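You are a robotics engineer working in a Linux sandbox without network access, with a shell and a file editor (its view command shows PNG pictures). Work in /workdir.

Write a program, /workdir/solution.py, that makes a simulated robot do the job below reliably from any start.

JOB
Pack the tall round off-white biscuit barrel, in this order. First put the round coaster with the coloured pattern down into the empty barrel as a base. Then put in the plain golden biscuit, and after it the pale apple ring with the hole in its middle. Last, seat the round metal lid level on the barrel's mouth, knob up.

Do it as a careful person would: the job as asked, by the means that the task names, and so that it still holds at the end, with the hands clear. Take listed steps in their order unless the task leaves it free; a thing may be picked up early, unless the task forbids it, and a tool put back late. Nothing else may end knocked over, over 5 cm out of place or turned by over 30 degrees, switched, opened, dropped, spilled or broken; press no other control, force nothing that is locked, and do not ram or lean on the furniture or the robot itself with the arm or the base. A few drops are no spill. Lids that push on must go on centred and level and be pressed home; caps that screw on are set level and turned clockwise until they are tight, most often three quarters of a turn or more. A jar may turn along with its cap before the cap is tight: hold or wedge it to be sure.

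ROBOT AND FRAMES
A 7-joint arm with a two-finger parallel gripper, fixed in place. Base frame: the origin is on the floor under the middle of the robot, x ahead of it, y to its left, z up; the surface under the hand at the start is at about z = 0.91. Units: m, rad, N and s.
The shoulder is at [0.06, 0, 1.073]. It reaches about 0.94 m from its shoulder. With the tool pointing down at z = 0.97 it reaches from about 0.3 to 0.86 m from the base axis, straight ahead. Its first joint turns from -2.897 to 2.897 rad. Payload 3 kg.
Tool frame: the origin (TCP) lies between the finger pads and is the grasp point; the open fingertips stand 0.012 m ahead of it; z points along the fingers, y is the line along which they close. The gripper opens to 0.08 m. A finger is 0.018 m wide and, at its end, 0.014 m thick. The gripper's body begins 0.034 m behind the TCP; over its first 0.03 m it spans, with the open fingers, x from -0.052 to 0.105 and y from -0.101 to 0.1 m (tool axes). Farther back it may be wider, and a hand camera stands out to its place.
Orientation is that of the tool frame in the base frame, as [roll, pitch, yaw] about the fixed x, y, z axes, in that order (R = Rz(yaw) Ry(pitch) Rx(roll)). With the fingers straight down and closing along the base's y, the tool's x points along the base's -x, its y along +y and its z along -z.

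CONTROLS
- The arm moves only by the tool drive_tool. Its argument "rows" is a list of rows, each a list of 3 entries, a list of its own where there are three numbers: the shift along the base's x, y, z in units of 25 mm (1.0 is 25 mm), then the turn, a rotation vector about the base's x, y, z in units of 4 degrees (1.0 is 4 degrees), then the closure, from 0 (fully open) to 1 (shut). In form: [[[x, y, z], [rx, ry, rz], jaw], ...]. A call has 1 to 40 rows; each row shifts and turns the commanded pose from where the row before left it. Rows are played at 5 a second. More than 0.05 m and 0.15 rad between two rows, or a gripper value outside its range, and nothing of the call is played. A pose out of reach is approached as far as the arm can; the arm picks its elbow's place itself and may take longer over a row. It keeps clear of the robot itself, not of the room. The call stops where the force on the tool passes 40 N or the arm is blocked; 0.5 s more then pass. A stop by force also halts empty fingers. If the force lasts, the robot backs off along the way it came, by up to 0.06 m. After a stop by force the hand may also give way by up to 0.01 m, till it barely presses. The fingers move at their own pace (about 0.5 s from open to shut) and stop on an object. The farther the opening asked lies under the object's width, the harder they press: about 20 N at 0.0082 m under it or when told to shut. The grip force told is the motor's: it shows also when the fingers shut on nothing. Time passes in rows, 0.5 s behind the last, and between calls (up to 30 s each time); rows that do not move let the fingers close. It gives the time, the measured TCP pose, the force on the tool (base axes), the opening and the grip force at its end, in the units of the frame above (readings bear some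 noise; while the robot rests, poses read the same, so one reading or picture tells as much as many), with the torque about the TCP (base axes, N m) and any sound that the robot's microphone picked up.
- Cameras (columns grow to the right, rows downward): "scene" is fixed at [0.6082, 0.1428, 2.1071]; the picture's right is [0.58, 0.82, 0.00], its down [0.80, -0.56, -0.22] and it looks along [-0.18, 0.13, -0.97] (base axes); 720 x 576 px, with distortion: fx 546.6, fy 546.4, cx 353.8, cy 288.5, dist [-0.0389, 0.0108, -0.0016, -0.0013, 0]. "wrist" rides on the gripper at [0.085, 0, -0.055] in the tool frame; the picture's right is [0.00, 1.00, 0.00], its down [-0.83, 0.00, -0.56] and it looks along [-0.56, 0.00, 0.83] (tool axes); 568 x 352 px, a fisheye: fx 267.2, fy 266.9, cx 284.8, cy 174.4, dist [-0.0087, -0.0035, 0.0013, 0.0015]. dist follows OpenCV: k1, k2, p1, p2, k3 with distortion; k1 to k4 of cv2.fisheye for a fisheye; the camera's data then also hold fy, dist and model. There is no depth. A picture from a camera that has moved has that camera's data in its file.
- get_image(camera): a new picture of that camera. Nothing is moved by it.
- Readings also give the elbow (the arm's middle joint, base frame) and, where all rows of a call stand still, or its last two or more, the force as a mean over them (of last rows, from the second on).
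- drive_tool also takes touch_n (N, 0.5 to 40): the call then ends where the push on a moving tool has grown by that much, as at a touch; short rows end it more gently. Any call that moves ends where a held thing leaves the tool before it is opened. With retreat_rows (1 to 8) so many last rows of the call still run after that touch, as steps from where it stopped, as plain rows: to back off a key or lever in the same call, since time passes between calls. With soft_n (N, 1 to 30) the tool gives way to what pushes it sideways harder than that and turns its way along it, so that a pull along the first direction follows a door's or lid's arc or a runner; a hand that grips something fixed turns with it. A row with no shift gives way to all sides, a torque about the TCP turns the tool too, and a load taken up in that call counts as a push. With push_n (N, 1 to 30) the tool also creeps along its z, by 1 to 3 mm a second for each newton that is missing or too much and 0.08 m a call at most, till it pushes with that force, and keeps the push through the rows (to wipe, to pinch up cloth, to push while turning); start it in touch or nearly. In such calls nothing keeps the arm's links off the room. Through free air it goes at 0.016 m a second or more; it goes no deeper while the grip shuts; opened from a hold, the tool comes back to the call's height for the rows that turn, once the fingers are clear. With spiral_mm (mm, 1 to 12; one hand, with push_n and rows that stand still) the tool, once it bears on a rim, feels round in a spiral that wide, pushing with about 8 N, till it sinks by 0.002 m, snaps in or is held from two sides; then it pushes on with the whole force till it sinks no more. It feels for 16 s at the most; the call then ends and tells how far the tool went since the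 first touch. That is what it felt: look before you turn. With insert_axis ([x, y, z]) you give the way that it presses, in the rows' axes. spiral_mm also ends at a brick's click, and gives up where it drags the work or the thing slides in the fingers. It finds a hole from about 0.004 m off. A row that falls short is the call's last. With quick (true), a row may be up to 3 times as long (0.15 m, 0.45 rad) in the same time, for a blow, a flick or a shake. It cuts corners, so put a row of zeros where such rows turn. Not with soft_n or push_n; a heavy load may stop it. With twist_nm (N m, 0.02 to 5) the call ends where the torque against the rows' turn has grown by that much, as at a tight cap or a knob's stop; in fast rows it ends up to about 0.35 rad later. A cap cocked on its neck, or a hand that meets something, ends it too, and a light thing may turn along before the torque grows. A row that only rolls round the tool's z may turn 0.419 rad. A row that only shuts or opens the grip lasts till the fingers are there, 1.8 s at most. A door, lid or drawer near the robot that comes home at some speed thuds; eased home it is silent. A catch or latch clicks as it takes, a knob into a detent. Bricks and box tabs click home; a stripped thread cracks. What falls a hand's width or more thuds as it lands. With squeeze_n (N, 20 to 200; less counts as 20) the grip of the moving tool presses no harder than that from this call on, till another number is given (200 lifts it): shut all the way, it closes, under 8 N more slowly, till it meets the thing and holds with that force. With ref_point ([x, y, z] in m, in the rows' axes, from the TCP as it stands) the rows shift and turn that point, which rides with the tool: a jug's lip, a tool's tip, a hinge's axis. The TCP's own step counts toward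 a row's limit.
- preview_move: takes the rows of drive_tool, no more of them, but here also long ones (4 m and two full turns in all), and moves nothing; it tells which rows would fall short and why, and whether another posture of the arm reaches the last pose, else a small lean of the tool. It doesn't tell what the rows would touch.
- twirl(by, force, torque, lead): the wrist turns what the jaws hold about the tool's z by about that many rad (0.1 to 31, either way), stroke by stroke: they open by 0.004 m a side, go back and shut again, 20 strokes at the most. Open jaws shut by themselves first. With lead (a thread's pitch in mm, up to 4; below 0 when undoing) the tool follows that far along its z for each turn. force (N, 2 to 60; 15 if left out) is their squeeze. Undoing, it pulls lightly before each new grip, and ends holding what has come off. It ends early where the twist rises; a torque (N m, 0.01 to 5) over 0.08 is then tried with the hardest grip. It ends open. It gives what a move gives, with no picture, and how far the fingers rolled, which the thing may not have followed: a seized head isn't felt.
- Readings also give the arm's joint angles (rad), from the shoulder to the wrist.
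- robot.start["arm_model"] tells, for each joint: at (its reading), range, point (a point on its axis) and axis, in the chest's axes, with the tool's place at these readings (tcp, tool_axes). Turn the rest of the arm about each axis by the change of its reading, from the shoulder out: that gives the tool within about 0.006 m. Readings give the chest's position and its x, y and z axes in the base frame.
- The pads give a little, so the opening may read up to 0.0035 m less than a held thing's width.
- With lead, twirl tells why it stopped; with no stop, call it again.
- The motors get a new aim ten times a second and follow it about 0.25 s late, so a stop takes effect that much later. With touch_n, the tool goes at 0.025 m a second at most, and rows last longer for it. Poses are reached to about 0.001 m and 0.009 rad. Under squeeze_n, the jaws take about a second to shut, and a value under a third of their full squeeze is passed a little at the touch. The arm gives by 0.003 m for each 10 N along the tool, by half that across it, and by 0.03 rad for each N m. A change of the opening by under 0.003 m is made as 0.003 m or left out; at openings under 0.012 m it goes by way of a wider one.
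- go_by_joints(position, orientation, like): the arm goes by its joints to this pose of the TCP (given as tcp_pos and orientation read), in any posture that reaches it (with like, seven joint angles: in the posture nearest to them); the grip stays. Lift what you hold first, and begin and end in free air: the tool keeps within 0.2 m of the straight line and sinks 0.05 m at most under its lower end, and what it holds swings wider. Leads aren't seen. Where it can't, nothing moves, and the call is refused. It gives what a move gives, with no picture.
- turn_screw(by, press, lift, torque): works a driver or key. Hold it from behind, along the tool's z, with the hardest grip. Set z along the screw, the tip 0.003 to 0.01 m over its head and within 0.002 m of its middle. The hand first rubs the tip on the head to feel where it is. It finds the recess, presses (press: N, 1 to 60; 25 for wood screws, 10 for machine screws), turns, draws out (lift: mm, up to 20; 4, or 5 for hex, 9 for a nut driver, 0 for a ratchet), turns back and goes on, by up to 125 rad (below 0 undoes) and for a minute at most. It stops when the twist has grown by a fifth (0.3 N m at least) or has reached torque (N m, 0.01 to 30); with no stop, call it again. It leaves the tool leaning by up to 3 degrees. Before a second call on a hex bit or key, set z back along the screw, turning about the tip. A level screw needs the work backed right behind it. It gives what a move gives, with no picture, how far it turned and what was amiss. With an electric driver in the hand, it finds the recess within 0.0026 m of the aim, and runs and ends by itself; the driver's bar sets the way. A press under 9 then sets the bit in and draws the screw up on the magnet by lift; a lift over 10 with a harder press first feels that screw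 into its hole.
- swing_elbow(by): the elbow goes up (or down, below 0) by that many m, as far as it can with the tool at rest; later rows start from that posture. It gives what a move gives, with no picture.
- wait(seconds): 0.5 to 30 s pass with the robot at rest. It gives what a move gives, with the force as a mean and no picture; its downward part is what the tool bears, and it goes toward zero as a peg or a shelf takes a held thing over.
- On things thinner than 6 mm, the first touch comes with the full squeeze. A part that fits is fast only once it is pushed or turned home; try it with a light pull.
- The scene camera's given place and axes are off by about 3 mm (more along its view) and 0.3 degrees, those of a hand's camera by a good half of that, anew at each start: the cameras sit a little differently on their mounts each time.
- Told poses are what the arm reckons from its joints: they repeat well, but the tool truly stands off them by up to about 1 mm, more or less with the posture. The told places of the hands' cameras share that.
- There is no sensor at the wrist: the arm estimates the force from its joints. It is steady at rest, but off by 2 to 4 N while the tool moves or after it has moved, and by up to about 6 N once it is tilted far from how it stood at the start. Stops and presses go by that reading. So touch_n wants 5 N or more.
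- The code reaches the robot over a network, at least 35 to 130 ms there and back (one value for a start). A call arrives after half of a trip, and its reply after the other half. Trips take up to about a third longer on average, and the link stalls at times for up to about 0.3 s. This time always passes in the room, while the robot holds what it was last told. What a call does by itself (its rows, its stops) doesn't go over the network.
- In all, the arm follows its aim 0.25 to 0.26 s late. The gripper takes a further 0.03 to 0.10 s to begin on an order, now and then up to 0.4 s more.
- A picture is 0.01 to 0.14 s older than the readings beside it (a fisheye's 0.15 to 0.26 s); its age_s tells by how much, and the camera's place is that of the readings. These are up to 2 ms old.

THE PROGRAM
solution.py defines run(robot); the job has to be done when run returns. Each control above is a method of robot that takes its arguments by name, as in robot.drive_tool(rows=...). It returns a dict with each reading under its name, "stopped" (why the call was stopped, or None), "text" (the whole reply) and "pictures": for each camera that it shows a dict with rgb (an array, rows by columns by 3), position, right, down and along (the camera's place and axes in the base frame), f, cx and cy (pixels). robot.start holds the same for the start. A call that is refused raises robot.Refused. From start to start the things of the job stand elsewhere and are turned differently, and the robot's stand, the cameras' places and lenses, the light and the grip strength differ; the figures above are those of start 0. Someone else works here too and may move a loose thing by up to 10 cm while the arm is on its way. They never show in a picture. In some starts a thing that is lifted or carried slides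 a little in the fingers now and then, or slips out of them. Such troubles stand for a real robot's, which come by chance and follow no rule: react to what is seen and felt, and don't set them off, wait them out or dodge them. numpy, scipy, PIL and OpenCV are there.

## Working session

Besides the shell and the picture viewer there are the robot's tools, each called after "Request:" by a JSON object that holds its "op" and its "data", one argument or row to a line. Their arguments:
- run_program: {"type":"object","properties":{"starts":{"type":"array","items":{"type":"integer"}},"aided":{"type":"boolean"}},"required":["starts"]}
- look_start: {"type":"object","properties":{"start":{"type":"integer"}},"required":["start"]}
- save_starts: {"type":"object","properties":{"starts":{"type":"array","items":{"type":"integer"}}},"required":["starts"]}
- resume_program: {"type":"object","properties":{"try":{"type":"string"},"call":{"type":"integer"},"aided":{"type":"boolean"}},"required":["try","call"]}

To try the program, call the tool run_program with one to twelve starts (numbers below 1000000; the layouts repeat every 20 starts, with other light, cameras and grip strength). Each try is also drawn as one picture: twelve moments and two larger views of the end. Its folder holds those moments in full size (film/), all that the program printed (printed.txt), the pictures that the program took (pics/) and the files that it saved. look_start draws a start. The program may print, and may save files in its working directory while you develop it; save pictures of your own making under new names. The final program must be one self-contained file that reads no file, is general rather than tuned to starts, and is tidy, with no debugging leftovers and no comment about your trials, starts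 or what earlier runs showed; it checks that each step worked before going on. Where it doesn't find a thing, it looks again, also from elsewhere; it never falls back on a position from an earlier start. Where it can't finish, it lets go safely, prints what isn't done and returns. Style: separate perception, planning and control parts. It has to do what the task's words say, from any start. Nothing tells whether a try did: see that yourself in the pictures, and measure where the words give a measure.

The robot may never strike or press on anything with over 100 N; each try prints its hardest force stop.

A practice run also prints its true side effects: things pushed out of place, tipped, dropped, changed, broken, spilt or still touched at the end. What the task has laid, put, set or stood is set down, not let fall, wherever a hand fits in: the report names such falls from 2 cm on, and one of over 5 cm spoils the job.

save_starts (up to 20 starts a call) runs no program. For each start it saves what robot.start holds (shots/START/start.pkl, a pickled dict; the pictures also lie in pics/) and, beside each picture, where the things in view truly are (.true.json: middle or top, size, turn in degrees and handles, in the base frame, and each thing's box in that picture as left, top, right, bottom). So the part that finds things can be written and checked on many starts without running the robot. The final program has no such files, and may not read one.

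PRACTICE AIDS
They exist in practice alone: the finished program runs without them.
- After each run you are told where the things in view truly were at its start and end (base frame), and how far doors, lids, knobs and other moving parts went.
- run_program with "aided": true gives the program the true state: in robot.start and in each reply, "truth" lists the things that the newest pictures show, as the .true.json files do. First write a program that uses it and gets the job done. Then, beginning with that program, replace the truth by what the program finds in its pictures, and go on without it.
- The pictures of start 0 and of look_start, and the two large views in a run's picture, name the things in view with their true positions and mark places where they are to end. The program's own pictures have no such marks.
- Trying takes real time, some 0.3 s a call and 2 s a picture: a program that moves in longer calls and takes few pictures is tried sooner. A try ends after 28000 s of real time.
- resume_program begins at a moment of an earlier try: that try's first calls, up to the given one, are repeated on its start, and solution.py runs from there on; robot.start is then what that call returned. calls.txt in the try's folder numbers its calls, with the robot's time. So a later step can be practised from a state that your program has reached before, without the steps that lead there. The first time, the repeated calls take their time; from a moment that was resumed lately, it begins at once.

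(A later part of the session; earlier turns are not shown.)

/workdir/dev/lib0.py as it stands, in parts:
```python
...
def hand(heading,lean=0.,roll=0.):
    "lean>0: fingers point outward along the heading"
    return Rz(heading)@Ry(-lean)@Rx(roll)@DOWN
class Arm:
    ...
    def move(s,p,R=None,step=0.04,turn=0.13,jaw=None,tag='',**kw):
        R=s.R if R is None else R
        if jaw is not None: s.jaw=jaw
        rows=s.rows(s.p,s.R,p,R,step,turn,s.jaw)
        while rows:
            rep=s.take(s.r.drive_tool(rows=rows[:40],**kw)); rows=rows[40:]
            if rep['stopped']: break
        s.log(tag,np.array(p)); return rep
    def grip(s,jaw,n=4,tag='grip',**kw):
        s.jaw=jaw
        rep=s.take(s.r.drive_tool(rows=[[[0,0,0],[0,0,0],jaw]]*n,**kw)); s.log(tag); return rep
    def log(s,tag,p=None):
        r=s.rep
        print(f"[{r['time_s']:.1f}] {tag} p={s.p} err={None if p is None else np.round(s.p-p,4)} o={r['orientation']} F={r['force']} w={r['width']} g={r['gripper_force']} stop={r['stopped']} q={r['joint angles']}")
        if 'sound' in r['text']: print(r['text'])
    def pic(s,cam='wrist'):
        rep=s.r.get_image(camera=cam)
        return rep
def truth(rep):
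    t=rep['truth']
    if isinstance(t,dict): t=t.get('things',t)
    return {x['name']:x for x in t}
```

View /workdir/runs/003_start1/film.png

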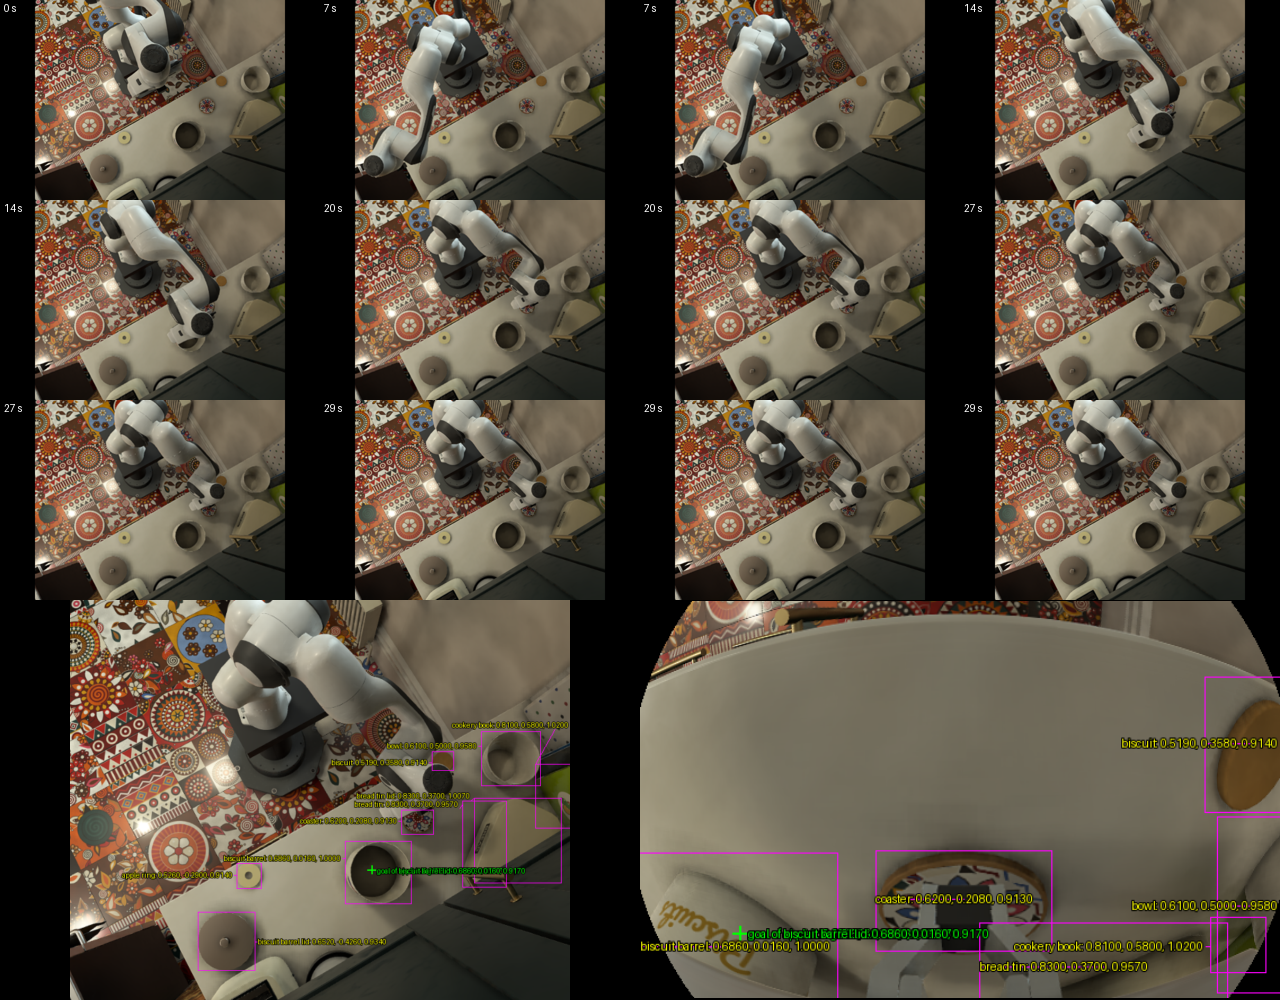

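```bash
cd /workdir; cat > dev/mont.py <<'EOF'
import sys
from PIL import Image, ImageDraw
out=sys.argv[1]; cols=int(sys.argv[2]); sc=float(sys.argv[3]); fs=sys.argv[4:]
ims=[Image.open(f).convert('RGB') for f in fs]
ims=[i.resize((int(i.width*sc),int(i.height*sc)),Image.LANCZOS) for i in ims]
w=max(i.width for i in ims); h=max(i.height for i in ims)
im=Image.new('RGB',(w*cols,h*((len(ims)+cols-1)//cols)))
for k,i in enumerate(ims):
    ImageDraw.Draw(i).text((3,3),'/'.join(fs[k].split('/')[-3:]),fill=(0,255,255))
    im.paste(i,((k%cols)*w,(k//cols)*h))
im.save(out)
EOF
python3 dev/mont.py pics/a.png 2 1.3 runs/003_start1/pics/{003,007,011,017,021,024}_wrist.png
```

```text
(no output)
```

View /workdir/pics/a.png

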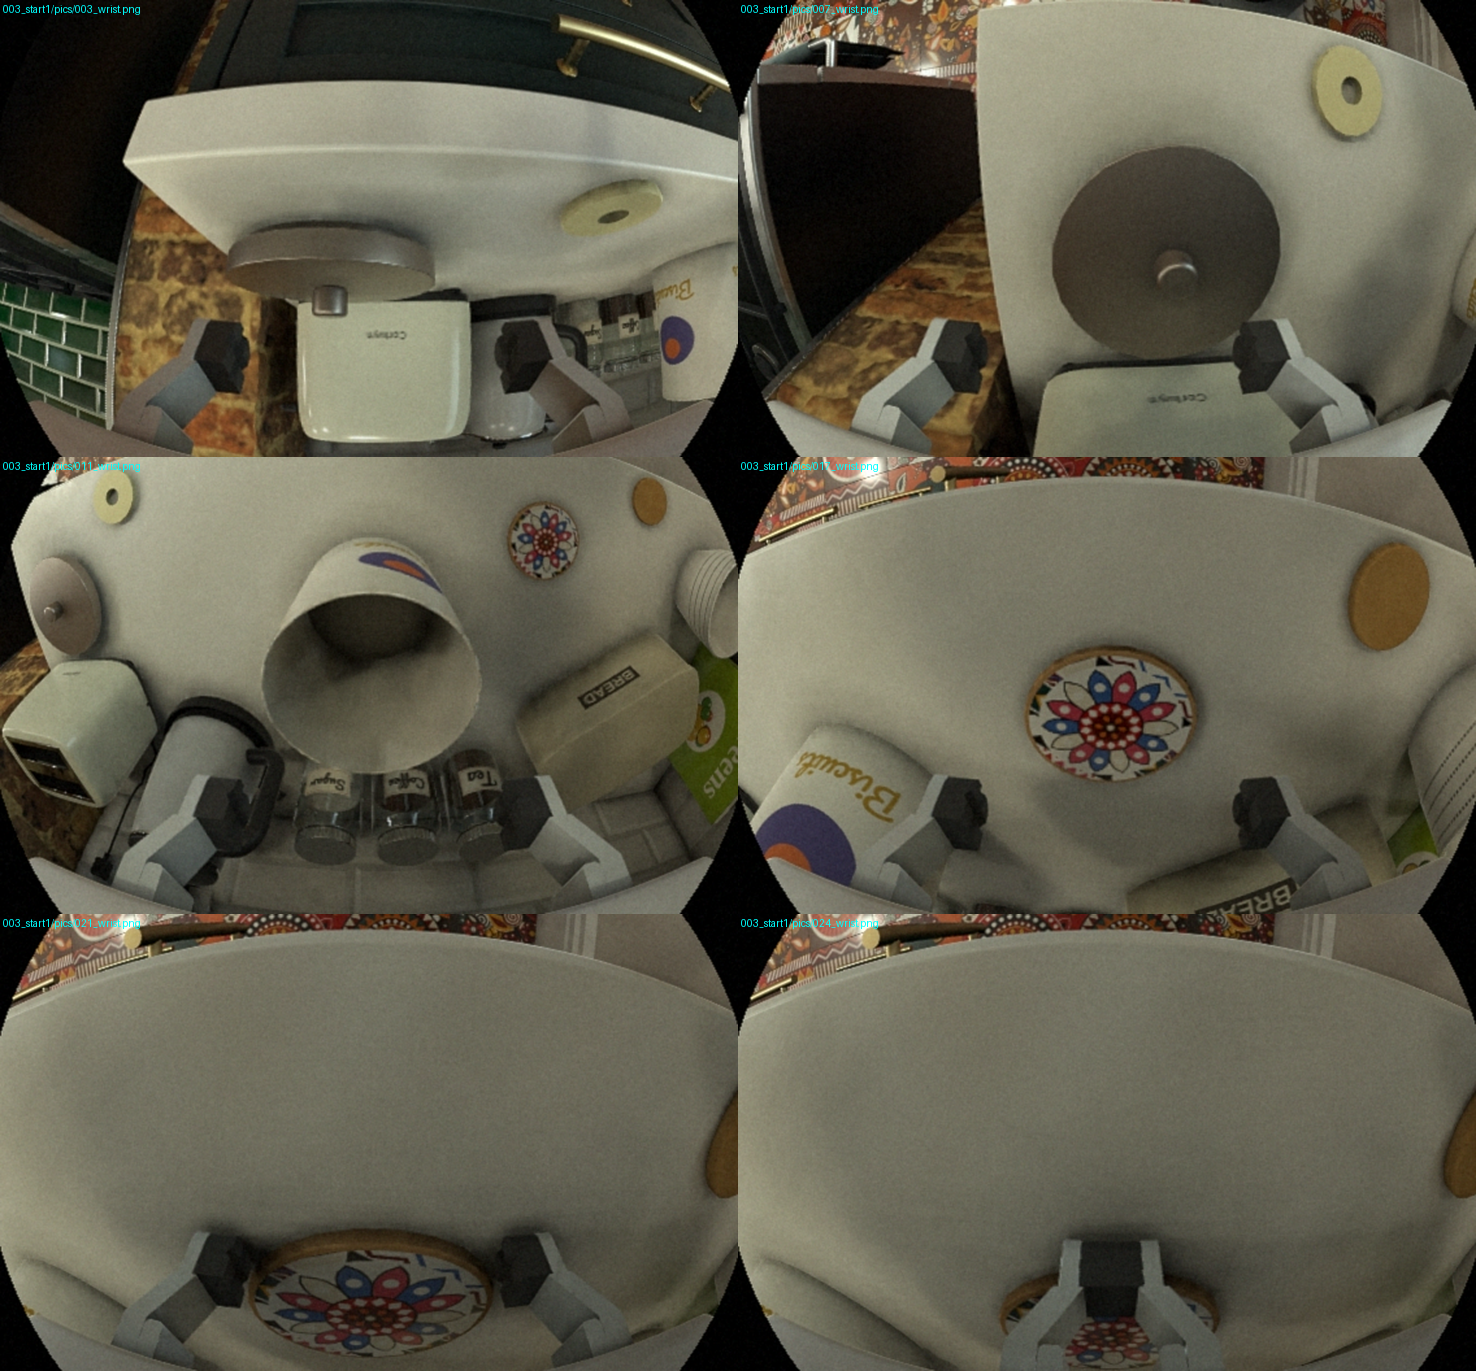

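```bash
cd /workdir/dev; cat > cam.py <<'EOF'
import numpy as np, cv2, json, pickle
class Camera:
    def __init__(s,pic):
        s.rgb=pic.get('rgb'); s.pos=np.array(pic['position'],float)
        A=np.array([pic['right'],pic['down'],pic['along']],float)
        u,_,vt=np.linalg.svd(A); s.A=u@vt
        s.f=np.array([pic['f'],pic.get('fy',pic['f'])]); s.c=np.array([pic['cx'],pic['cy']])
        s.d=np.array(pic.get('dist',[0]*5),float); s.fish=pic.get('model')=='fisheye'
    def project(s,P):
        q=(np.asarray(P,float)-s.pos)@s.A.T
        if s.fish:
            r=np.hypot(q[...,0],q[...,1])+1e-12; t=np.arctan2(r,q[...,2]); t2=t*t
            k=s.d; m=q[...,:2]*(t*(1+t2*(k[0]+t2*(k[1]+t2*(k[2]+t2*k[3]))))/r)[...,None]
        else:
            x=q[...,0]/q[...,2]; y=q[...,1]/q[...,2]; r2=x*x+y*y; k1,k2,p1,p2,k3=s.d
            g=1+r2*(k1+r2*(k2+r2*k3))
            m=np.stack([x*g+2*p1*x*y+p2*(r2+2*x*x),y*g+p1*(r2+2*y*y)+2*p2*x*y],-1)
        return m*s.f+s.c
    def ray(s,uv):
        uv=np.asarray(uv,float).reshape(-1,1,2); K=np.array([[s.f[0],0,s.c[0]],[0,s.f[1],s.c[1]],[0,0,1]])
        m=(cv2.fisheye.undistortPoints(uv,K,s.d) if s.fish else cv2.undistortPoints(uv,K,s.d)).reshape(-1,2)
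        d=np.c_[m,np.ones(len(m))]@s.A
        return d/np.linalg.norm(d,axis=1,keepdims=True)
    def hit(s,uv,z):
        d=s.ray(uv); return s.pos+d*((z-s.pos[2])/d[:,2])[:,None]
def load(base):
    p=json.load(open(base+'.json')); p['rgb']=cv2.imread(base+'.png')[...,::-1].copy(); return p
def start(i): return pickle.load(open(f'/workdir/shots/{i}/start.pkl','rb'))
def true(i):
    T={}
    for c in ('scene','wrist'):
        for t in json.load(open(f'/workdir/shots/{i}/pics/000_{c}.true.json'))['things']: T[t['name']]=t
    return T
EOF
cat > edge0.py <<'EOF'
from cam import *
from scipy.optimize import minimize
res={}
tiles=[]
for i in range(20):
    s=start(i); c=Camera(s['pictures']['scene']); T=true(i)
    lab=cv2.cvtColor(c.rgb,cv2.COLOR_RGB2LAB).astype(np.float32)
    def samp(P):
        uv=c.project(P).astype(np.float32); return cv2.remap(lab,uv[...,0],uv[...,1],cv2.INTER_LINEAR)
    best=[]
    ds=np.arange(0.35,0.65,0.001); ts=np.arange(-0.5,0.35,0.004)
    for a in np.radians(np.arange(-15,60,0.25)):
        n=np.array([np.cos(a),np.sin(a),0]); t=np.array([-n[1],n[0],0])
        P=ds[:,None,None]*n+ts[None,:,None]*t+[0,0,0.91]
        I=samp(P); g=np.minimum(np.linalg.norm(I[3:]-I[:-3],axis=-1),25).mean(1)
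        sc=g[:-5]-g[5:]
        k=np.argmax(sc); best.append((sc[k],a,ds[k]+0.0015))
    sc,a,d=max(best); n=np.array([np.cos(a),np.sin(a),0]); t=np.array([-n[1],n[0],0])
    res[i]=(a,d)
    print(i,round(np.degrees(a),2),round(d,4),round(sc,1),{k[-7:]:(round(float(np.dot(v['centre'],n)-d),3),round(float(np.dot(v['centre'],t)),3)) for k,v in sorted(T.items())})
    P=(d+np.arange(-0.1,0.45,0.003))[:,None,None]*n+np.arange(-0.8,0.8,0.003)[None,:,None]*t+[0,0,0.91]
    uv=c.project(P).astype(np.float32); tiles.append(cv2.remap(c.rgb,uv[...,0],uv[...,1],cv2.INTER_LINEAR))
pickle.dump(res,open('edges.pkl','wb'))
tiles.append(tiles[0]*0)
cv2.imwrite('../pics/a.png',np.vstack([np.hstack(tiles[k:k+3]) for k in range(0,21,3)])[...,::-1])
EOF
python3 edge0.py
```

```text
0 45.0 0.4765 13.0 {'le ring': (0.039, -0.271), 'biscuit': (0.151, 0.294), ' barrel': (0.185, 0.0), 'rel lid': (0.109, -0.444), 'coaster': (0.077, 0.182)}
1 0.25 0.4835 20.4 {'le ring': (0.041, -0.292), 'biscuit': (0.037, 0.356), ' barrel': (0.203, 0.013), 'rel lid': (0.132, -0.469), 'coaster': (0.118, 0.205)}
2 45.0 0.4845 21.0 {'le ring': (0.034, -0.21), 'biscuit': (0.073, 0.276), ' barrel': (0.099, -0.06), 'rel lid': (0.109, -0.411), 'coaster': (0.058, 0.165)}
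3 44.75 0.5265 14.9 {'le ring': (0.171, -0.21), 'biscuit': (0.074, 0.324), ' barrel': (0.145, 0.013), 'rel lid': (0.083, -0.382), 'coaster': (0.069, 0.17)}
4 0.0 0.4785 18.9 {'le ring': (0.22, -0.231), 'biscuit': (0.132, 0.267), ' barrel': (0.178, -0.095), 'rel lid': (0.071, -0.51), 'coaster': (0.063, 0.135)}
5 44.75 0.5315 21.3 {'le ring': (0.043, -0.171), 'biscuit': (0.095, 0.294), ' barrel': (0.169, -0.005), 'rel lid': (0.125, -0.434), 'coaster': (0.074, 0.184)}
6 45.0 0.5265 15.4 {'le ring': (0.104, -0.243), 'biscuit': (0.124, 0.252), ' barrel': (0.174, -0.069), 'rel lid': (0.135, -0.5), 'coaster': (0.094, 0.139)}
7 45.0 0.5785 16.3 {'le ring': (0.042, -0.003), 'biscuit': (0.042, 0.216), ' barrel': (0.121, -0.172), 'rel lid': (0.125, -0.569), 'coaster': (0.044, 0.115)}
8 44.75 0.5315 13.8 {'le ring': (0.103, -0.118), 'biscuit': (0.057, 0.179), ' barrel': (0.231, 0.061), 'rel lid': (0.114, -0.369), 'coaster': (0.049, 0.058)}
9 45.0 0.4745 19.9 {'le ring': (0.214, -0.103), 'biscuit': (0.054, 0.373), ' barrel': (0.218, 0.071), 'rel lid': (0.114, -0.301), 'coaster': (0.13, 0.241)}
10 44.75 0.4765 20.4 {'le ring': (0.045, -0.126), 'biscuit': (0.035, 0.287), ' barrel': (0.235, 0.019), 'rel lid': (0.111, -0.314), 'coaster': (0.072, 0.08)}
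11 44.5 0.5335 19.0 {'le ring': (0.203, -0.278), 'biscuit': (0.052, 0.269), ' barrel': (0.111, -0.029), 'rel lid': (0.134, -0.513), 'coaster': (0.085, 0.145)}
12 45.0 0.5305 21.9 {'le ring': (0.213, -0.136), 'biscuit': (0.073, 0.364), ' barrel': (0.102, 0.053), 'rel lid': (0.112, -0.301), 'coaster': (0.066, 0.247)}
13 0.0 0.5285 21.9 {'le ring': (0.205, -0.139), 'biscuit': (0.05, 0.374), ' barrel': (0.187, 0.048), 'rel lid': (0.152, -0.294), 'coaster': (0.066, 0.228)}
14 -0.25 0.5335 9.5 {'le ring': (0.071, -0.223), 'biscuit': (0.057, 0.03), ' barrel': (0.212, -0.026), 'rel lid': (0.128, -0.529), 'coaster': (0.059, 0.198)}
15 45.25 0.5285 20.4 {'le ring': (0.132, -0.162), 'biscuit': (0.103, 0.367), ' barrel': (0.153, 0.02), 'rel lid': (0.102, -0.322), 'coaster': (0.141, 0.254)}
16 45.0 0.5265 19.8 {'le ring': (0.041, -0.18), 'biscuit': (0.142, 0.319), ' barrel': (0.13, -0.017), 'rel lid': (0.133, -0.38), 'coaster': (0.041, 0.197)}
17 44.75 0.5925 21.1 {'le ring': (0.092, -0.156), 'biscuit': (0.109, 0.361), ' barrel': (0.119, 0.077), 'rel lid': (0.118, -0.299), 'coaster': (0.121, 0.249)}
18 45.0 0.4825 22.1 {'le ring': (0.216, -0.088), 'biscuit': (0.104, 0.347), ' barrel': (0.163, 0.077), 'rel lid': (0.106, -0.332), 'coaster': (0.068, 0.243)}
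19 44.75 0.5155 15.3 {'le ring': (0.056, -0.243), 'biscuit': (0.148, 0.262), ' barrel': (0.085, -0.029), 'rel lid': (0.109, -0.427), 'coaster': (0.087, 0.152)}
```

View /workdir/pics/a.png

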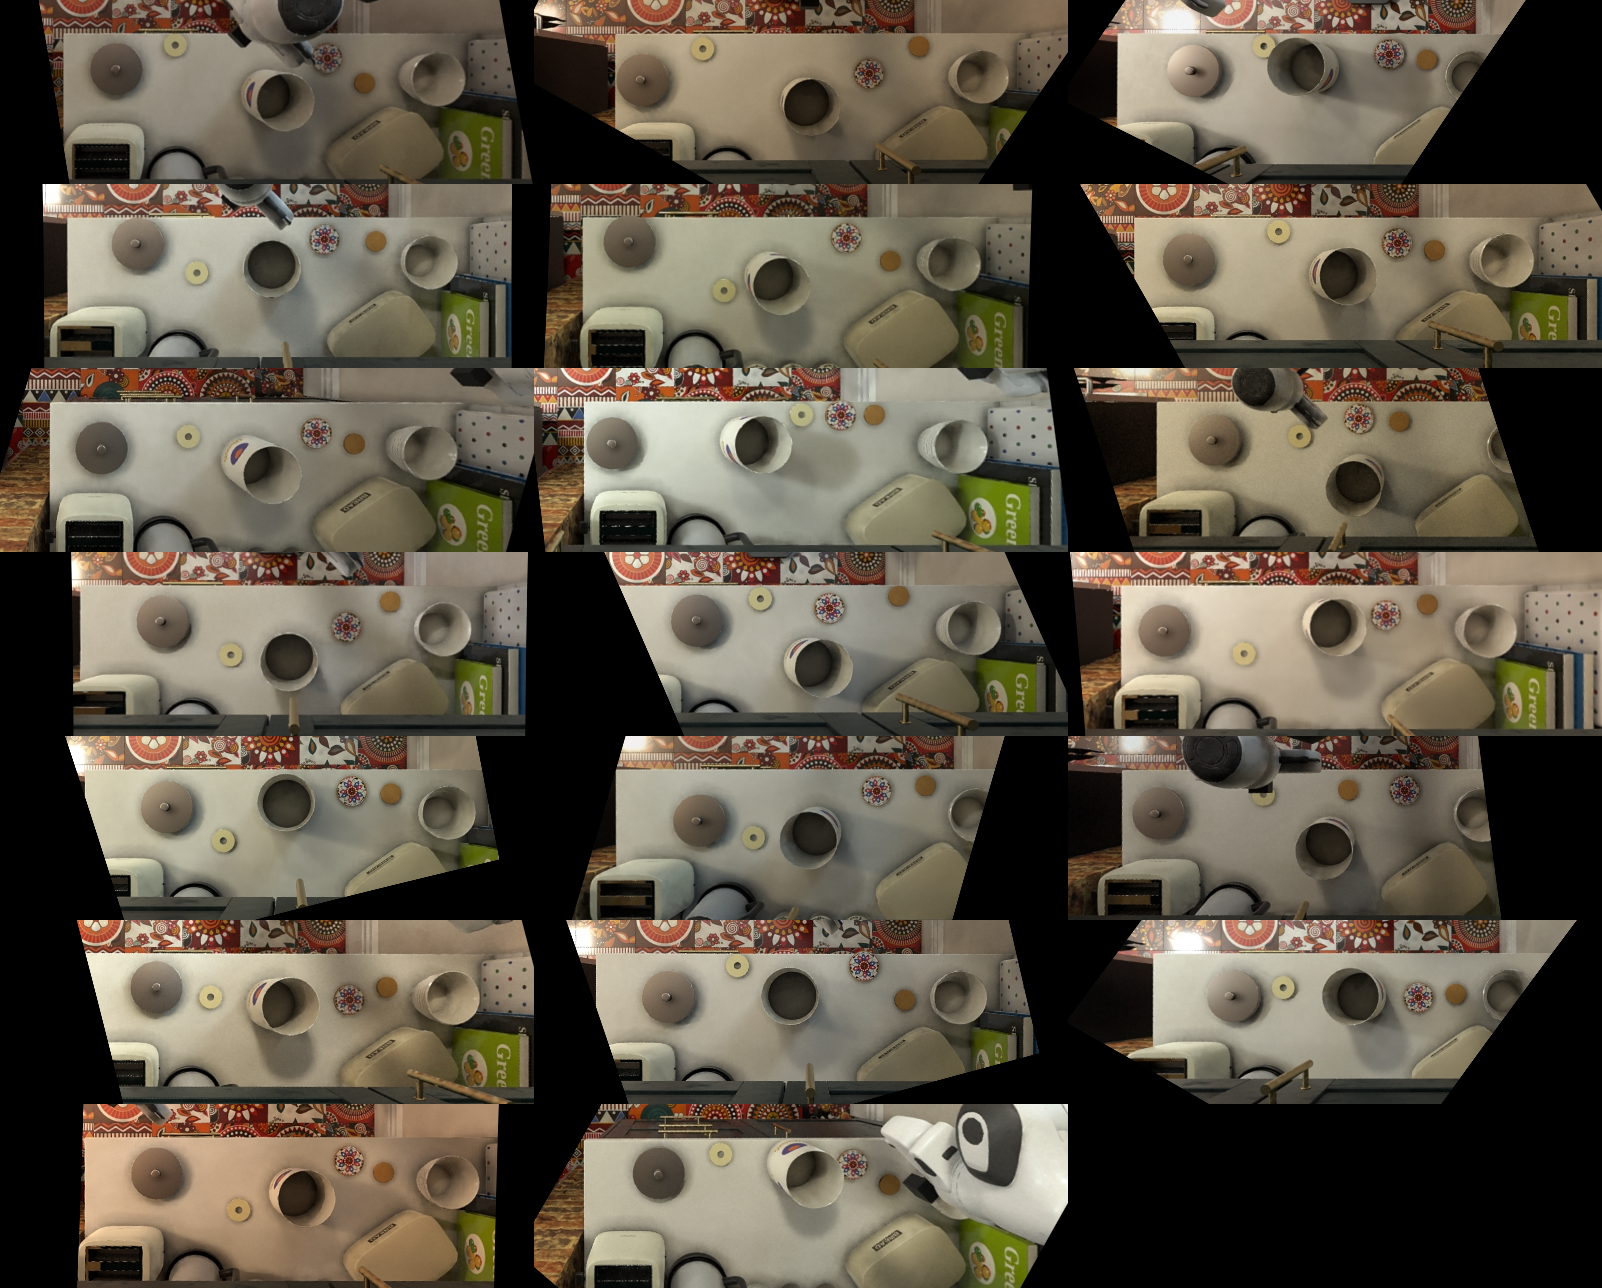

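```bash
cd /workdir/dev; cat > cup.py <<'EOF'
from cam import *
E=pickle.load(open('edges.pkl','rb'))
def frame(i):
    a,d=E[i]; a=np.radians(round(np.degrees(a)/45)*45); n=np.array([np.cos(a),np.sin(a),0]); t=np.array([-n[1],n[0],0]); return n,t,d
rows=[];ends={}
for i in range(20):
    c=Camera(start(i)['pictures']['scene']); n,t,d=frame(i)
    g=cv2.cvtColor(c.rgb,cv2.COLOR_RGB2GRAY).astype(np.float32)
    ns=np.arange(0.25,0.9,0.001); ts=np.arange(-0.1,0.2,0.004)
    P=(d+ns)[:,None,None]*n+ts[None,:,None]*t+[0,0,0.91]; uv=c.project(P).astype(np.float32)
    I=np.log(cv2.remap(g,uv[...,0],uv[...,1],cv2.INTER_LINEAR,borderMode=cv2.BORDER_REPLICATE)+5)
    gr=np.median(I[:-4]-I[4:],axis=1); k=np.argmax(gr)
    cn=c.pos@n-d
    ts=np.arange(-0.8,-0.35,0.001); ns2=np.arange(0.02,0.15,0.004)
    P=(d+ns2)[None,:,None]*n+ts[:,None,None]*t+[0,0,0.91]; uv=c.project(P).astype(np.float32)
    I=np.log(cv2.remap(g,uv[...,0],uv[...,1],cv2.INTER_LINEAR,borderMode=cv2.BORDER_REPLICATE)+5)
    ge=np.median(I[4:]-I[:-4],axis=1); ends[i]=ts[np.argmax(ge)+2]
    print(i,round(cn,3),c.pos[2],round(ns[k+2],3),round(gr[k],2),'end',round(ends[i],3))
    rows.append((cn,c.pos[2],ns[k+2]))
rows=np.array(rows)
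# n = n0 + (cn-n0)*(z-0.91)/(cz-0.91)
from scipy.optimize import least_squares
f=lambda x: rows[:,2]+(rows[:,0]-rows[:,2])*(x[1]-0.91)/(rows[:,1]-0.91)-x[0]
r=least_squares(f,[0.3,1.4],loss='soft_l1',f_scale=0.002); print(r.x,np.round(r.fun,3))
def tri(obs):
    A=np.zeros((3,3));b=np.zeros(3)
    for i,uv in obs:
        c=Camera(start(i)['pictures']['scene']); n,t,d=frame(i); M=np.array([n,t,[0,0,1]])
        o=M@c.pos-[d,ends[i],0]; v=M@c.ray(uv)[0]; Q=np.eye(3)-np.outer(v,v); A+=Q;b+=Q@o
    return np.linalg.solve(A,b).round(3)
print('handle bottom',tri([(0,(546,153)),(3,(490,276)),(4,(514,158)),(19,(494,50)),(13,(131,319)),(18,(505,164))]))
print('handle top',tri([(0,(603,70)),(4,(561,90)),(13,(42,302)),(18,(556,93))]))
EOF
python3 cup.py
```

```text
0 0.055 2.1071 0.481 0.67 end -0.611
1 0.108 2.1608 0.379 0.44 end -0.556
2 0.118 2.035 0.392 0.85 end -0.655
3 0.072 2.1134 0.418 0.63 end -0.604
4 0.005 2.1364 0.458 0.53 end -0.656
5 0.145 2.1046 0.393 0.63 end -0.606
6 -0.075 2.0699 0.627 0.75 end -0.652
7 0.054 2.1025 0.43 0.62 end -0.652
8 0.02 2.3483 0.405 0.57 end -0.539
9 0.122 2.0891 0.387 0.46 end -0.562
10 0.142 2.0382 0.38 0.6 end -0.474
11 0.044 2.1402 0.431 0.54 end -0.65
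12 0.126 2.0926 0.381 0.72 end -0.55
13 0.041 2.0702 0.503 0.64 end -0.557
14 0.046 2.0974 0.483 0.73 end -0.643
15 0.11 2.0599 0.399 0.77 end -0.372
16 0.123 2.1256 0.382 0.85 end -0.616
17 0.126 2.0652 0.375 0.84 end -0.551
18 0.054 2.0849 0.473 0.66 end -0.548
19 -0.18 2.0634 0.628 0.73 end -0.655
[0.25328562 1.49698946] [ 0.019 -0.001 -0.004 -0.004 -0.012  0.018  0.018 -0.009 -0.005  0.002
  0.003 -0.007  0.001  0.016  0.014 -0.002  0.003 -0.005  0.01  -0.036]
handle bottom [0.236 0.632 1.477]
handle top [0.235 0.634 1.643]
```

```bash
cd /workdir/dev; sed -i "s/        if 'sound' in r\['text'\]: print(r\['text'\])/        print('     ',[l for l in r['text'].split(chr(10)) if not l.startswith(('time_s','tcp_pos','orient','force','torque','width','gripper_f','joint','elbow','chest','stop'))])/" lib0.py
cat > e2.py <<'EOF'
def run(robot):
    a=Arm(robot)
    T=truth(robot.start)
    def get(n):
        for cam in ('wrist','scene'):
            t=truth(a.pic(cam))
            if n in t: print(t[n]); return np.array(t[n]['centre'])
    c=np.array(T['coaster']['centre'])
    a.move([c[0]-0.03,c[1],1.15],hand(0),tag='over')
    a.move([c[0]-0.03,c[1],1.0],hand(np.pi/2),tag='over',jaw=0.7)
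    c=get('coaster')
    a.move([c[0]+0.015,c[1],0.94],tag='near')
    a.move([c[0]+0.015,c[1],0.92],tag='touch',step=0.003,touch_n=5)
    a.move(a.p+[-0.04,0,0],step=0.005,tag='drag',push_n=6)
    get('coaster')
    a.move(a.p+[0,0,0.12],tag='up',jaw=0)
    b=get('biscuit')
    a.move([b[0]-0.02,b[1],1.03],hand(0),tag='over')
    b=get('biscuit')
    a.move([b[0],b[1],0.96],hand(0),tag='over')
    a.move([b[0],b[1],0.924],hand(0),step=0.01,tag='down')
    a.grip(1,6,squeeze_n=20)
    a.move(a.p+[0,0,0.03],step=0.01,tag='lift')
    get('biscuit')
    a.move([b[0],b[1],1.13],tag='lift')
    k=get('biscuit barrel')
    a.move([k[0]-0.05,k[1],1.125],hand(0),tag='carry')
    a.move([k[0]-0.02,k[1],1.125],hand(0),tag='carry')
    a.move([k[0],k[1],1.08],hand(0),step=0.01,tag='in')
    a.move([k[0],k[1],1.04],hand(0),step=0.004,tag='in',touch_n=5)
    a.move(a.p+[0,0,0.003],tag='off')
    a.pic()
    a.grip(0.0,4)
    a.pic()
    a.move([k[0],k[1],1.12],hand(0,0.1),step=0.02,tag='out')
    a.move([k[0]-0.15,k[1],1.14],hand(0,0.1),tag='out')
    get('biscuit')
    l=get('biscuit barrel lid')
    a.move([l[0]-0.03,l[1],1.1],hand(0,0.2),tag='over')
    l=get('biscuit barrel lid')
    a.move([l[0],l[1],0.99],hand(0,0.2),tag='over')
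    a.move([l[0],l[1],0.94],hand(0,0.2),step=0.004,tag='touch',touch_n=5)
    a.move(a.p+[0,0,0.002],tag='off')
    a.pic()
    a.grip(1,6,squeeze_n=200)
    z=a.p[2]
    a.move(a.p+[0,0,0.03],step=0.01,tag='lift')
    get('biscuit barrel lid')
    a.move([l[0],l[1],z+0.19],tag='lift')
    k=get('biscuit barrel')
    a.move([k[0]-0.05,k[1]-0.15,z+0.19],tag='carry')
    a.pic()
    a.move([k[0],k[1],z+0.19],tag='carry')
    get('biscuit barrel lid')
    a.move([k[0],k[1],z+0.14],tag='seat',step=0.003,touch_n=6)
    get('biscuit barrel lid')
    a.move(a.p+[0,0,-0.03],tag='seat',step=0.003,touch_n=15)
    get('biscuit barrel lid')
    a.grip(0,4)
    a.move(a.p+[-0.02,0,0.04],tag='off')
    a.move(a.p+[-0.15,0,0.0],tag='off')
    get('biscuit barrel lid')
EOF
cat lib0.py e2.py > ../solution.py
```

```text
(no output)
```

Request:
{"op": "run_program", "data": {
  "starts": [1],
  "aided": true
}}

```text
start 1: the program ran to its end; ended at 71 s after 53 calls; force stops 1, the hardest at 42 N; side effects: biscuit broken; biscuit barrel was pushed out of place; picture: runs/004_start1/film.png
truly, at the start (base frame, m): coaster middle [0.601, 0.208, 0.913], turned 140.0 degrees; biscuit barrel middle [0.686, 0.016, 1.0], turned 7.0 degrees; biscuit middle [0.519, 0.358, 0.914], turned 14.0 degrees; apple ring middle [0.526, -0.29, 0.914], turned -136.0 degrees; biscuit barrel lid middle [0.618, -0.466, 0.934], turned -41.0 degrees
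truly, at the end (base frame, m): coaster middle [0.562, 0.209, 0.913], turned 140.0 degrees; biscuit barrel middle [0.545, 0.017, 1.0], turned 5.0 degrees; biscuit middle [8.1, 7.7, -59.996], turned 13.0 degrees; apple ring middle [0.526, -0.29, 0.914], turned -136.0 degrees; biscuit barrel lid middle [0.619, -0.467, 0.934], turned -43.0 degrees; lid middle [0.95, 0.065, 1.054], turned -90.0 degrees; lid middle [0.95, -0.04, 1.054], turned -90.0 degrees; top alcove drawer middle [0.694, -0.238, 0.781], slid to 0.0 (shut 0.0, open 0.4); kettle middle [0.895, -0.187, 1.024], turned 110.0 degrees
truly, parts that move: corner cupboard door turns from 0 (shut) to 82 (open) degrees: 0 at the start, 0 to 0 on the way, 0 at the end; kettle switch turns from 0 (shut) to 14 (open) degrees: 0 at the start, 0 to 0 on the way, 0 at the end; top alcove drawer slides from 0 (shut) to 400 (open) mm: 0 at the start, 0 to 0 on the way, 0 at the end; toaster lever slides from 0 (shut) to 70 (open) mm: -0 at the start, -0 to -0 on the way, -0 at the end; toaster cancel button slides from 0 (shut) to 2 (open) mm: -0 at the start, -0 to -0 on the way, -0 at the end; kettle lid turns from 0 (shut) to 82 (open) degrees: -0 at the start, -0 to -0 on the way, -0 at the end
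': [[0.619, -0.467, 0.949]]}
[54.8] lift p=[ 0.6178 -0.4655  1.142 ] err=[-0.0002  0.0005  0.    ] o=[3.14, 0.201, 3.141] F=[0.0, -0.9, -1.1] w=0.0 g=26.0 stop=None q=[-0.466, 0.49, -0.361, 1.272, 0.323, 1.274, -0.85]
      []
{'name': 'biscuit barrel', 'centre': [0.686, 0.016, 1.0], 'size': [0.148, 0.148, 0.18], 'yaw': 7.0, 'tilt': 0, 'foot_top_z': [0.91, 1.09]}
[57.4] carry p=[ 0.6363 -0.1344  1.1428] err=[ 0.0003 -0.0004  0.0008] o=[-3.14, 0.202, 3.14] F=[-1.3, -2.6, -0.2] w=0.0 g=26.2 stop=None q=[-0.061, -0.017, -0.178, 1.958, 0.051, 1.005, -0.262]
      []
[59.0] carry p=[0.685  0.0158 1.142 ] err=[-0.001  -0.0002  0.    ] o=[-3.14, 0.201, 3.14] F=[-0.5, -2.6, 1.0] w=0.0 g=26.2 stop=None q=[0.072, 0.084, -0.047, 1.836, -0.003, 1.021, 0.03]
      []
{'name': 'biscuit barrel lid', 'centre': [0.619, -0.467, 0.934], 'size': [0.154, 0.154, 0.048], 'yaw': -43.0, 'tilt': 0, 'foot_top_z': [0.91, 0.958], 'handles': [[0.619, -0.467, 0.949]]}
[63.3] seat p=[0.6869 0.0158 1.0921] err=[ 0.0009 -0.0002  0.0001] o=[3.14, 0.202, 3.141] F=[1.0, -1.4, 0.6] w=0.0 g=25.8 stop=None q=[0.07, 0.119, -0.045, 1.92, 0.002, 0.901, 0.024]
      []
{'name': 'biscuit barrel lid', 'centre': [0.619, -0.467, 0.934], 'size': [0.154, 0.154, 0.048], 'yaw': -43.0, 'tilt': 0, 'foot_top_z': [0.91, 0.958], 'handles': [[0.619, -0.467, 0.949]]}
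[66.4] seat p=[0.687  0.0158 1.0623] err=[0.0001 0.     0.0002] o=[3.14, 0.201, 3.141] F=[-0.9, -2.9, 0.3] w=0.0 g=25.8 stop=None q=[0.07, 0.147, -0.045, 1.963, 0.003, 0.831, 0.023]
      []
{'name': 'biscuit barrel lid', 'centre': [0.619, -0.467, 0.934], 'size': [0.154, 0.154, 0.048], 'yaw': -43.0, 'tilt': 0, 'foot_top_z': [0.91, 0.958], 'handles': [[0.619, -0.467, 0.949]]}
[68.4] grip p=[0.6871 0.0158 1.0627] err=None o=[3.14, 0.202, 3.141] F=[-1.0, -3.0, 0.4] w=0.0802 g=0.1 stop=None q=[0.07, 0.147, -0.045, 1.963, 0.003, 0.831, 0.023]
      ['mean force: [-0.98, -2.94, 0.34]']
[69.4] off p=[0.6668 0.0157 1.1025] err=[-0.0003 -0.0001 -0.0002] o=[3.14, 0.202, 3.141] F=[-0.5, -1.5, -0.2] w=0.0802 g=0.0 stop=None q=[0.07, 0.051, -0.044, 1.981, -0.002, 0.908, 0.028]
      []
[71.0] off p=[0.517  0.0154 1.1021] err=[ 0.0002 -0.0003 -0.0004] o=[3.14, 0.204, -3.142] F=[0.8, -0.9, 0.0] w=0.0802 g=0.1 stop=None q=[0.068, -0.403, -0.031, 2.466, -0.024, 0.874, 0.052]
      []
{'name': 'biscuit barrel lid', 'centre': [0.619, -0.467, 0.934], 'size': [0.154, 0.154, 0.048], 'yaw': -43.0, 'tilt': 0, 'foot_top_z': [0.91, 0.958], 'handles': [[0.619, -0.467, 0.949]]}
```

```bash
cd /workdir/runs/004_start1; sed -e 's/ q=.*//' -e "s/'size.*'yaw'//" printed.txt | grep -v '^      \[\]' | cut -c1-260 | head -52; ls pics/*.png
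```

```text
[3.2] over p=[0.5712 0.2076 1.151 ] err=[ 0.0002 -0.0004  0.001 ] o=[3.142, 0.0, 3.141] F=[-0.9, 0.1, -2.1] w=0.0802 g=0.0 stop=None
[7.2] over p=[0.571  0.2074 0.9993] err=[ 0.     -0.0006 -0.0007] o=[3.138, 0.002, -1.571] F=[0.1, -1.6, -1.6] w=0.0239 g=0.0 stop=None
{'name': 'coaster', 'centre': [0.601, 0.208, 0.913], : 140.0, 'tilt': 0, 'foot_top_z': [0.91, 0.916]}
[8.4] near p=[0.6159 0.2088 0.9398] err=[-0.0001  0.0008 -0.0002] o=[3.137, 0.002, -1.571] F=[0.8, -1.9, 1.1] w=0.0239 g=0.0 stop=None
[10.5] touch p=[0.6165 0.2075 0.9284] err=[ 0.0005 -0.0005  0.0084] o=[3.138, 0.002, -1.571] F=[-0.1, -1.0, 1.5] w=0.0236 g=0.0 stop=stopped in row 7: the force on the tool changed by as much as was asked; the commanded pose now lies on the row's line, as far 
[12.9] drag p=[0.5777 0.2089 0.9282] err=[ 0.0012  0.0014 -0.0002] o=[-3.14, 0.004, -1.571] F=[3.4, -1.9, 7.4] w=0.0236 g=0.0 stop=None
{'name': 'coaster', 'centre': [0.563, 0.209, 0.913], : 140.0, 'tilt': 0, 'foot_top_z': [0.91, 0.916]}
[14.5] up p=[0.5755 0.2074 1.045 ] err=[-0.0022 -0.0015 -0.0032] o=[3.142, 0.002, -1.569] F=[-1.2, -1.3, 0.0] w=0.0802 g=0.0 stop=None
{'name': 'biscuit', 'centre': [0.519, 0.358, 0.914], : 14.0, 'tilt': 0, 'foot_top_z': [0.91, 0.918]}
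[17.9] over p=[0.4994 0.3586 1.0299] err=[ 0.0004  0.0006 -0.0001] o=[-3.138, 0.0, -3.141] F=[0.0, -2.2, -0.1] w=0.0802 g=0.1 stop=None
{'name': 'biscuit', 'centre': [0.519, 0.358, 0.914], : 14.0, 'tilt': 0, 'foot_top_z': [0.91, 0.918]}
[19.1] over p=[0.5195 0.3581 0.9591] err=[ 0.0005  0.0001 -0.0009] o=[3.14, 0.0, -3.14] F=[-0.6, -1.7, 0.6] w=0.0802 g=0.1 stop=None
[20.6] down p=[0.5191 0.3589 0.9297] err=[0.0001 0.0009 0.0057] o=[-3.133, 0.003, 3.133] F=[-2.2, -2.5, 12.0] w=0.0802 g=0.1 stop=None
[22.1] grip p=[0.5201 0.3588 0.9306] err=None o=[-3.128, 0.003, 3.134] F=[0.7, -2.6, -0.5] w=0.057 g=0.3 stop=stopped in row 1: the force on the tool passed its limit at 42 N (the readings are from after the stop); the commanded pose is now the measured one
      ['mean force: [-1.2, -3.49, 11.87]', 'heard: crash']
[23.5] lift p=[0.5201 0.3588 0.9602] err=[ 0.      0.     -0.0004] o=[-3.129, 0.005, 3.135] F=[-0.8, -1.7, -1.8] w=0.0198 g=0.3 stop=None
{'name': 'biscuit', 'centre': [8.1, 7.7, -59.996], : 13.0, 'tilt': 0, 'foot_top_z': [-60.0, -59.992]}
[25.5] lift p=[0.5188 0.3582 1.1306] err=[-0.0002  0.0002  0.0006] o=[-3.13, 0.007, 3.135] F=[-0.5, -1.8, -0.1] w=0.0 g=20.6 stop=None
{'name': 'biscuit barrel', 'centre': [0.686, 0.016, 1.0], : 7.0, 'tilt': 0, 'foot_top_z': [0.91, 1.09]}
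[28.4] carry p=[0.6368 0.0153 1.1242] err=[ 0.0008 -0.0007 -0.0008] o=[3.138, -0.003, -3.14] F=[-1.0, -0.7, -0.9] w=0.0 g=20.7 stop=None
[29.2] carry p=[0.6658 0.0169 1.1259] err=[-0.0002  0.0009  0.0009] o=[-3.14, 0.0, 3.142] F=[-0.3, -1.4, 0.5] w=0.0 g=20.4 stop=None
[31.1] in p=[0.686  0.0166 1.0792] err=[ 0.      0.0006 -0.0008] o=[-3.14, 0.0, 3.142] F=[-1.8, -1.7, 1.3] w=0.0 g=20.7 stop=None
[33.4] in p=[0.6858 0.0154 1.0559] err=[-0.0002 -0.0006  0.0159] o=[-3.14, 0.001, 3.142] F=[0.0, -0.3, 1.3] w=0.0 g=20.6 stop=stopped in row 8: the force on the tool changed by as much as was asked; the commanded pose now lies on the row's line, as far along a
[34.2] off p=[0.6859 0.0156 1.0592] err=[0.0001 0.0002 0.0003] o=[-3.14, 0.001, 3.142] F=[0.0, -0.7, -1.1] w=0.0 g=20.7 stop=None
[36.2] grip p=[0.6859 0.0156 1.059 ] err=None o=[-3.14, 0.0, 3.142] F=[0.1, -0.7, -1.2] w=0.0802 g=0.2 stop=None
      ['mean force: [0.06, -0.69, -1.13]']
[37.9] out p=[0.6861 0.0156 1.1197] err=[ 0.0001 -0.0004 -0.0003] o=[3.138, 0.098, -3.142] F=[-0.2, -1.3, -0.9] w=0.0802 g=0.0 stop=None
[39.5] out p=[0.5353 0.0168 1.1411] err=[-0.0007  0.0008  0.0011] o=[-3.138, 0.103, -3.14] F=[-0.1, -2.0, 0.0] w=0.0802 g=0.0 stop=None
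{'name': 'biscuit', 'centre': [8.1, 7.7, -59.996], : 13.0, 'tilt': 0, 'foot_top_z': [-60.0, -59.992]}
{'name': 'biscuit barrel lid', 'centre': [0.618, -0.466, 0.934], : -41.0, 'tilt': 0, 'foot_top_z': [0.91, 0.958], 'handles': [[0.618, -0.466, 0.949]]}
[43.1] over p=[ 0.5898 -0.4664  1.0993] err=[ 0.0018 -0.0004 -0.0007] o=[3.135, 0.199, -3.139] F=[0.0, -1.7, -0.7] w=0.0802 g=0.0 stop=None
{'name': 'biscuit barrel lid', 'centre': [0.618, -0.466, 0.934], : -41.0, 'tilt': 0, 'foot_top_z': [0.91, 0.958], 'handles': [[0.618, -0.466, 0.949]]}
[44.7] over p=[ 0.6171 -0.4659  0.9893] err=[-0.0009  0.0001 -0.0007] o=[-3.138, 0.199, 3.136] F=[0.6, 0.3, 0.1] w=0.0802 g=0.1 stop=None
[47.9] touch p=[ 0.6182 -0.4655  0.9499] err=[0.0002 0.0005 0.0099] o=[-3.141, 0.201, 3.141] F=[-0.3, -0.9, 0.9] w=0.0802 g=0.1 stop=stopped in row 13: the force on the tool changed by as much as was asked; the commanded pose now lies on the row's line, as far
[48.7] off p=[ 0.6181 -0.4655  0.9517] err=[-0.0001  0.     -0.0002] o=[3.14, 0.201, 3.141] F=[0.6, -1.1, -0.6] w=0.0802 g=0.1 stop=None
[51.2] grip p=[ 0.6181 -0.4655  0.952 ] err=None o=[3.14, 0.201, 3.141] F=[0.4, -1.2, -0.7] w=0.0251 g=32.9 stop=None
      ['mean force: [0.19, -0.97, -0.61]']
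[52.8] lift p=[ 0.6185 -0.4658  0.9816] err=[ 0.0004 -0.0003 -0.0004] o=[3.14, 0.201, 3.141] F=[0.2, -1.5, -1.4] w=0.0 g=25.1 stop=stopped in row 4: the held thing left the tool; the commanded pose is now the measured one
{'name': 'biscuit barrel lid', 'centre': [0.619, -0.467, 0.934], : -43.0, 'tilt': 0, 'foot_top_z': [0.91, 0.958], 'handles': [[0.619, -0.467, 0.949]]}
[54.8] lift p=[ 0.6178 -0.4655  1.142 ] err=[-0.0002  0.0005  0.    ] o=[3.14, 0.201, 3.141] F=[0.0, -0.9, -1.1] w=0.0 g=26.0 stop=None
{'name': 'biscuit barrel', 'centre': [0.686, 0.016, 1.0], : 7.0, 'tilt': 0, 'foot_top_z': [0.91, 1.09]}
[57.4] carry p=[ 0.6363 -0.1344  1.1428] err=[ 0.0003 -0.0004  0.0008] o=[-3.14, 0.202, 3.14] F=[-1.3, -2.6, -0.2] w=0.0 g=26.2 stop=None
[59.0] carry p=[0.685  0.0158 1.142 ] err=[-0.001  -0.0002  0.    ] o=[-3.14, 0.201, 3.14] F=[-0.5, -2.6, 1.0] w=0.0 g=26.2 stop=None
{'name': 'biscuit barrel lid', 'centre': [0.619, -0.467, 0.934], : -43.0, 'tilt': 0, 'foot_top_z': [0.91, 0.958], 'handles': [[0.619, -0.467, 0.949]]}
[63.3] seat p=[0.6869 0.0158 1.0921] err=[ 0.0009 -0.0002  0.0001] o=[3.14, 0.202, 3.141] F=[1.0, -1.4, 0.6] w=0.0 g=25.8 stop=None
{'name': 'biscuit barrel lid', 'centre': [0.619, -0.467, 0.934], : -43.0, 'tilt': 0, 'foot_top_z': [0.91, 0.958], 'handles': [[0.619, -0.467, 0.949]]}
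[66.4] seat p=[0.687  0.0158 1.0623] err=[0.0001 0.     0.0002] o=[3.14, 0.201, 3.141] F=[-0.9, -2.9, 0.3] w=0.0 g=25.8 stop=None
{'name': 'biscuit barrel lid', 'centre': [0.619, -0.467, 0.934], : -43.0, 'tilt': 0, 'foot_top_z': [0.91, 0.958], 'handles': [[0.619, -0.467, 0.949]]}
[68.4] grip p=[0.6871 0.0158 1.0627] err=None o=[3.14, 0.202, 3.141] F=[-1.0, -3.0, 0.4] w=0.0802 g=0.1 stop=None
      ['mean force: [-0.98, -2.94, 0.34]']
[69.4] off p=[0.6668 0.0157 1.1025] err=[-0.0003 -0.0001 -0.0002] o=[3.14, 0.202, 3.141] F=[-0.5, -1.5, -0.2] w=0.0802 g=0.0 stop=None
[71.0] off p=[0.517  0.0154 1.1021] err=[ 0.0002 -0.0003 -0.0004] o=[3.14, 0.204, -3.142] F=[0.8, -0.9, 0.0] w=0.0802 g=0.1 stop=None
pics/000_scene.png
pics/000_wrist.png
pics/004_wrist.png
pics/009_wrist.png
pics/011_wrist.png
pics/013_wrist.png
pics/020_wrist.png
pics/022_wrist.png
pics/030_wrist.png
pics/032_wrist.png
pics/036_wrist.png
pics/037_wrist.png
pics/039_wrist.png
pics/044_wrist.png
pics/048_wrist.png
pics/050_wrist.png
pics/053_wrist.png
pics/055_wrist.png
pics/058_wrist.png
pics/060_wrist.png
pics/065_wrist.png
```

```bash
cd /workdir; python3 dev/mont.py pics/a.png 2 1.2 runs/004_start1/pics/{013,020,044,048}_wrist.png; ls runs/004_start1/film; cat runs/004_start1/calls.txt | tr '\n' ';'
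```

```text
00_0s.png
01_7s.png
02_13s.png
03_24s.png
04_29s.png
05_34s.png
06_39s.png
07_45s.png
08_51s.png
09_63s.png
10_68s.png
11_71s.png
1 3.2 s drive_tool;2 7.2 s drive_tool;3 7.3 s get_image;4 8.4 s drive_tool;5 10.5 s drive_tool;6 12.9 s drive_tool;7 13.1 s get_image;8 14.5 s drive_tool;9 14.6 s get_image;10 17.9 s drive_tool;11 18.1 s get_image;12 19.1 s drive_tool;13 20.6 s drive_tool;14 22.1 s drive_tool;15 23.5 s drive_tool;16 23.7 s get_image;17 25.5 s drive_tool;18 25.7 s get_image;19 28.4 s drive_tool;20 29.2 s drive_tool;21 31.1 s drive_tool;22 33.4 s drive_tool;23 34.2 s drive_tool;24 34.4 s get_image;25 36.2 s drive_tool;26 36.4 s get_image;27 37.9 s drive_tool;28 39.5 s drive_tool;29 39.7 s get_image;30 39.8 s get_image;31 43.1 s drive_tool;32 43.2 s get_image;33 44.7 s drive_tool;34 47.9 s drive_tool;35 48.7 s drive_tool;36 48.9 s get_image;37 51.2 s drive_tool;38 52.8 s drive_tool;39 53.1 s get_image;40 54.8 s drive_tool;41 55.0 s get_image;42 57.4 s drive_tool;43 57.6 s get_image;44 59.0 s drive_tool;45 59.2 s get_image;46 63.3 s drive_tool;47 63.5 s get_image;48 66.4 s drive_tool;49 66.5 s get_image;50 68.4 s drive_tool;51 69.4 s drive_tool;52 71.0 s drive_tool;53 71.2 s get_image;
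```

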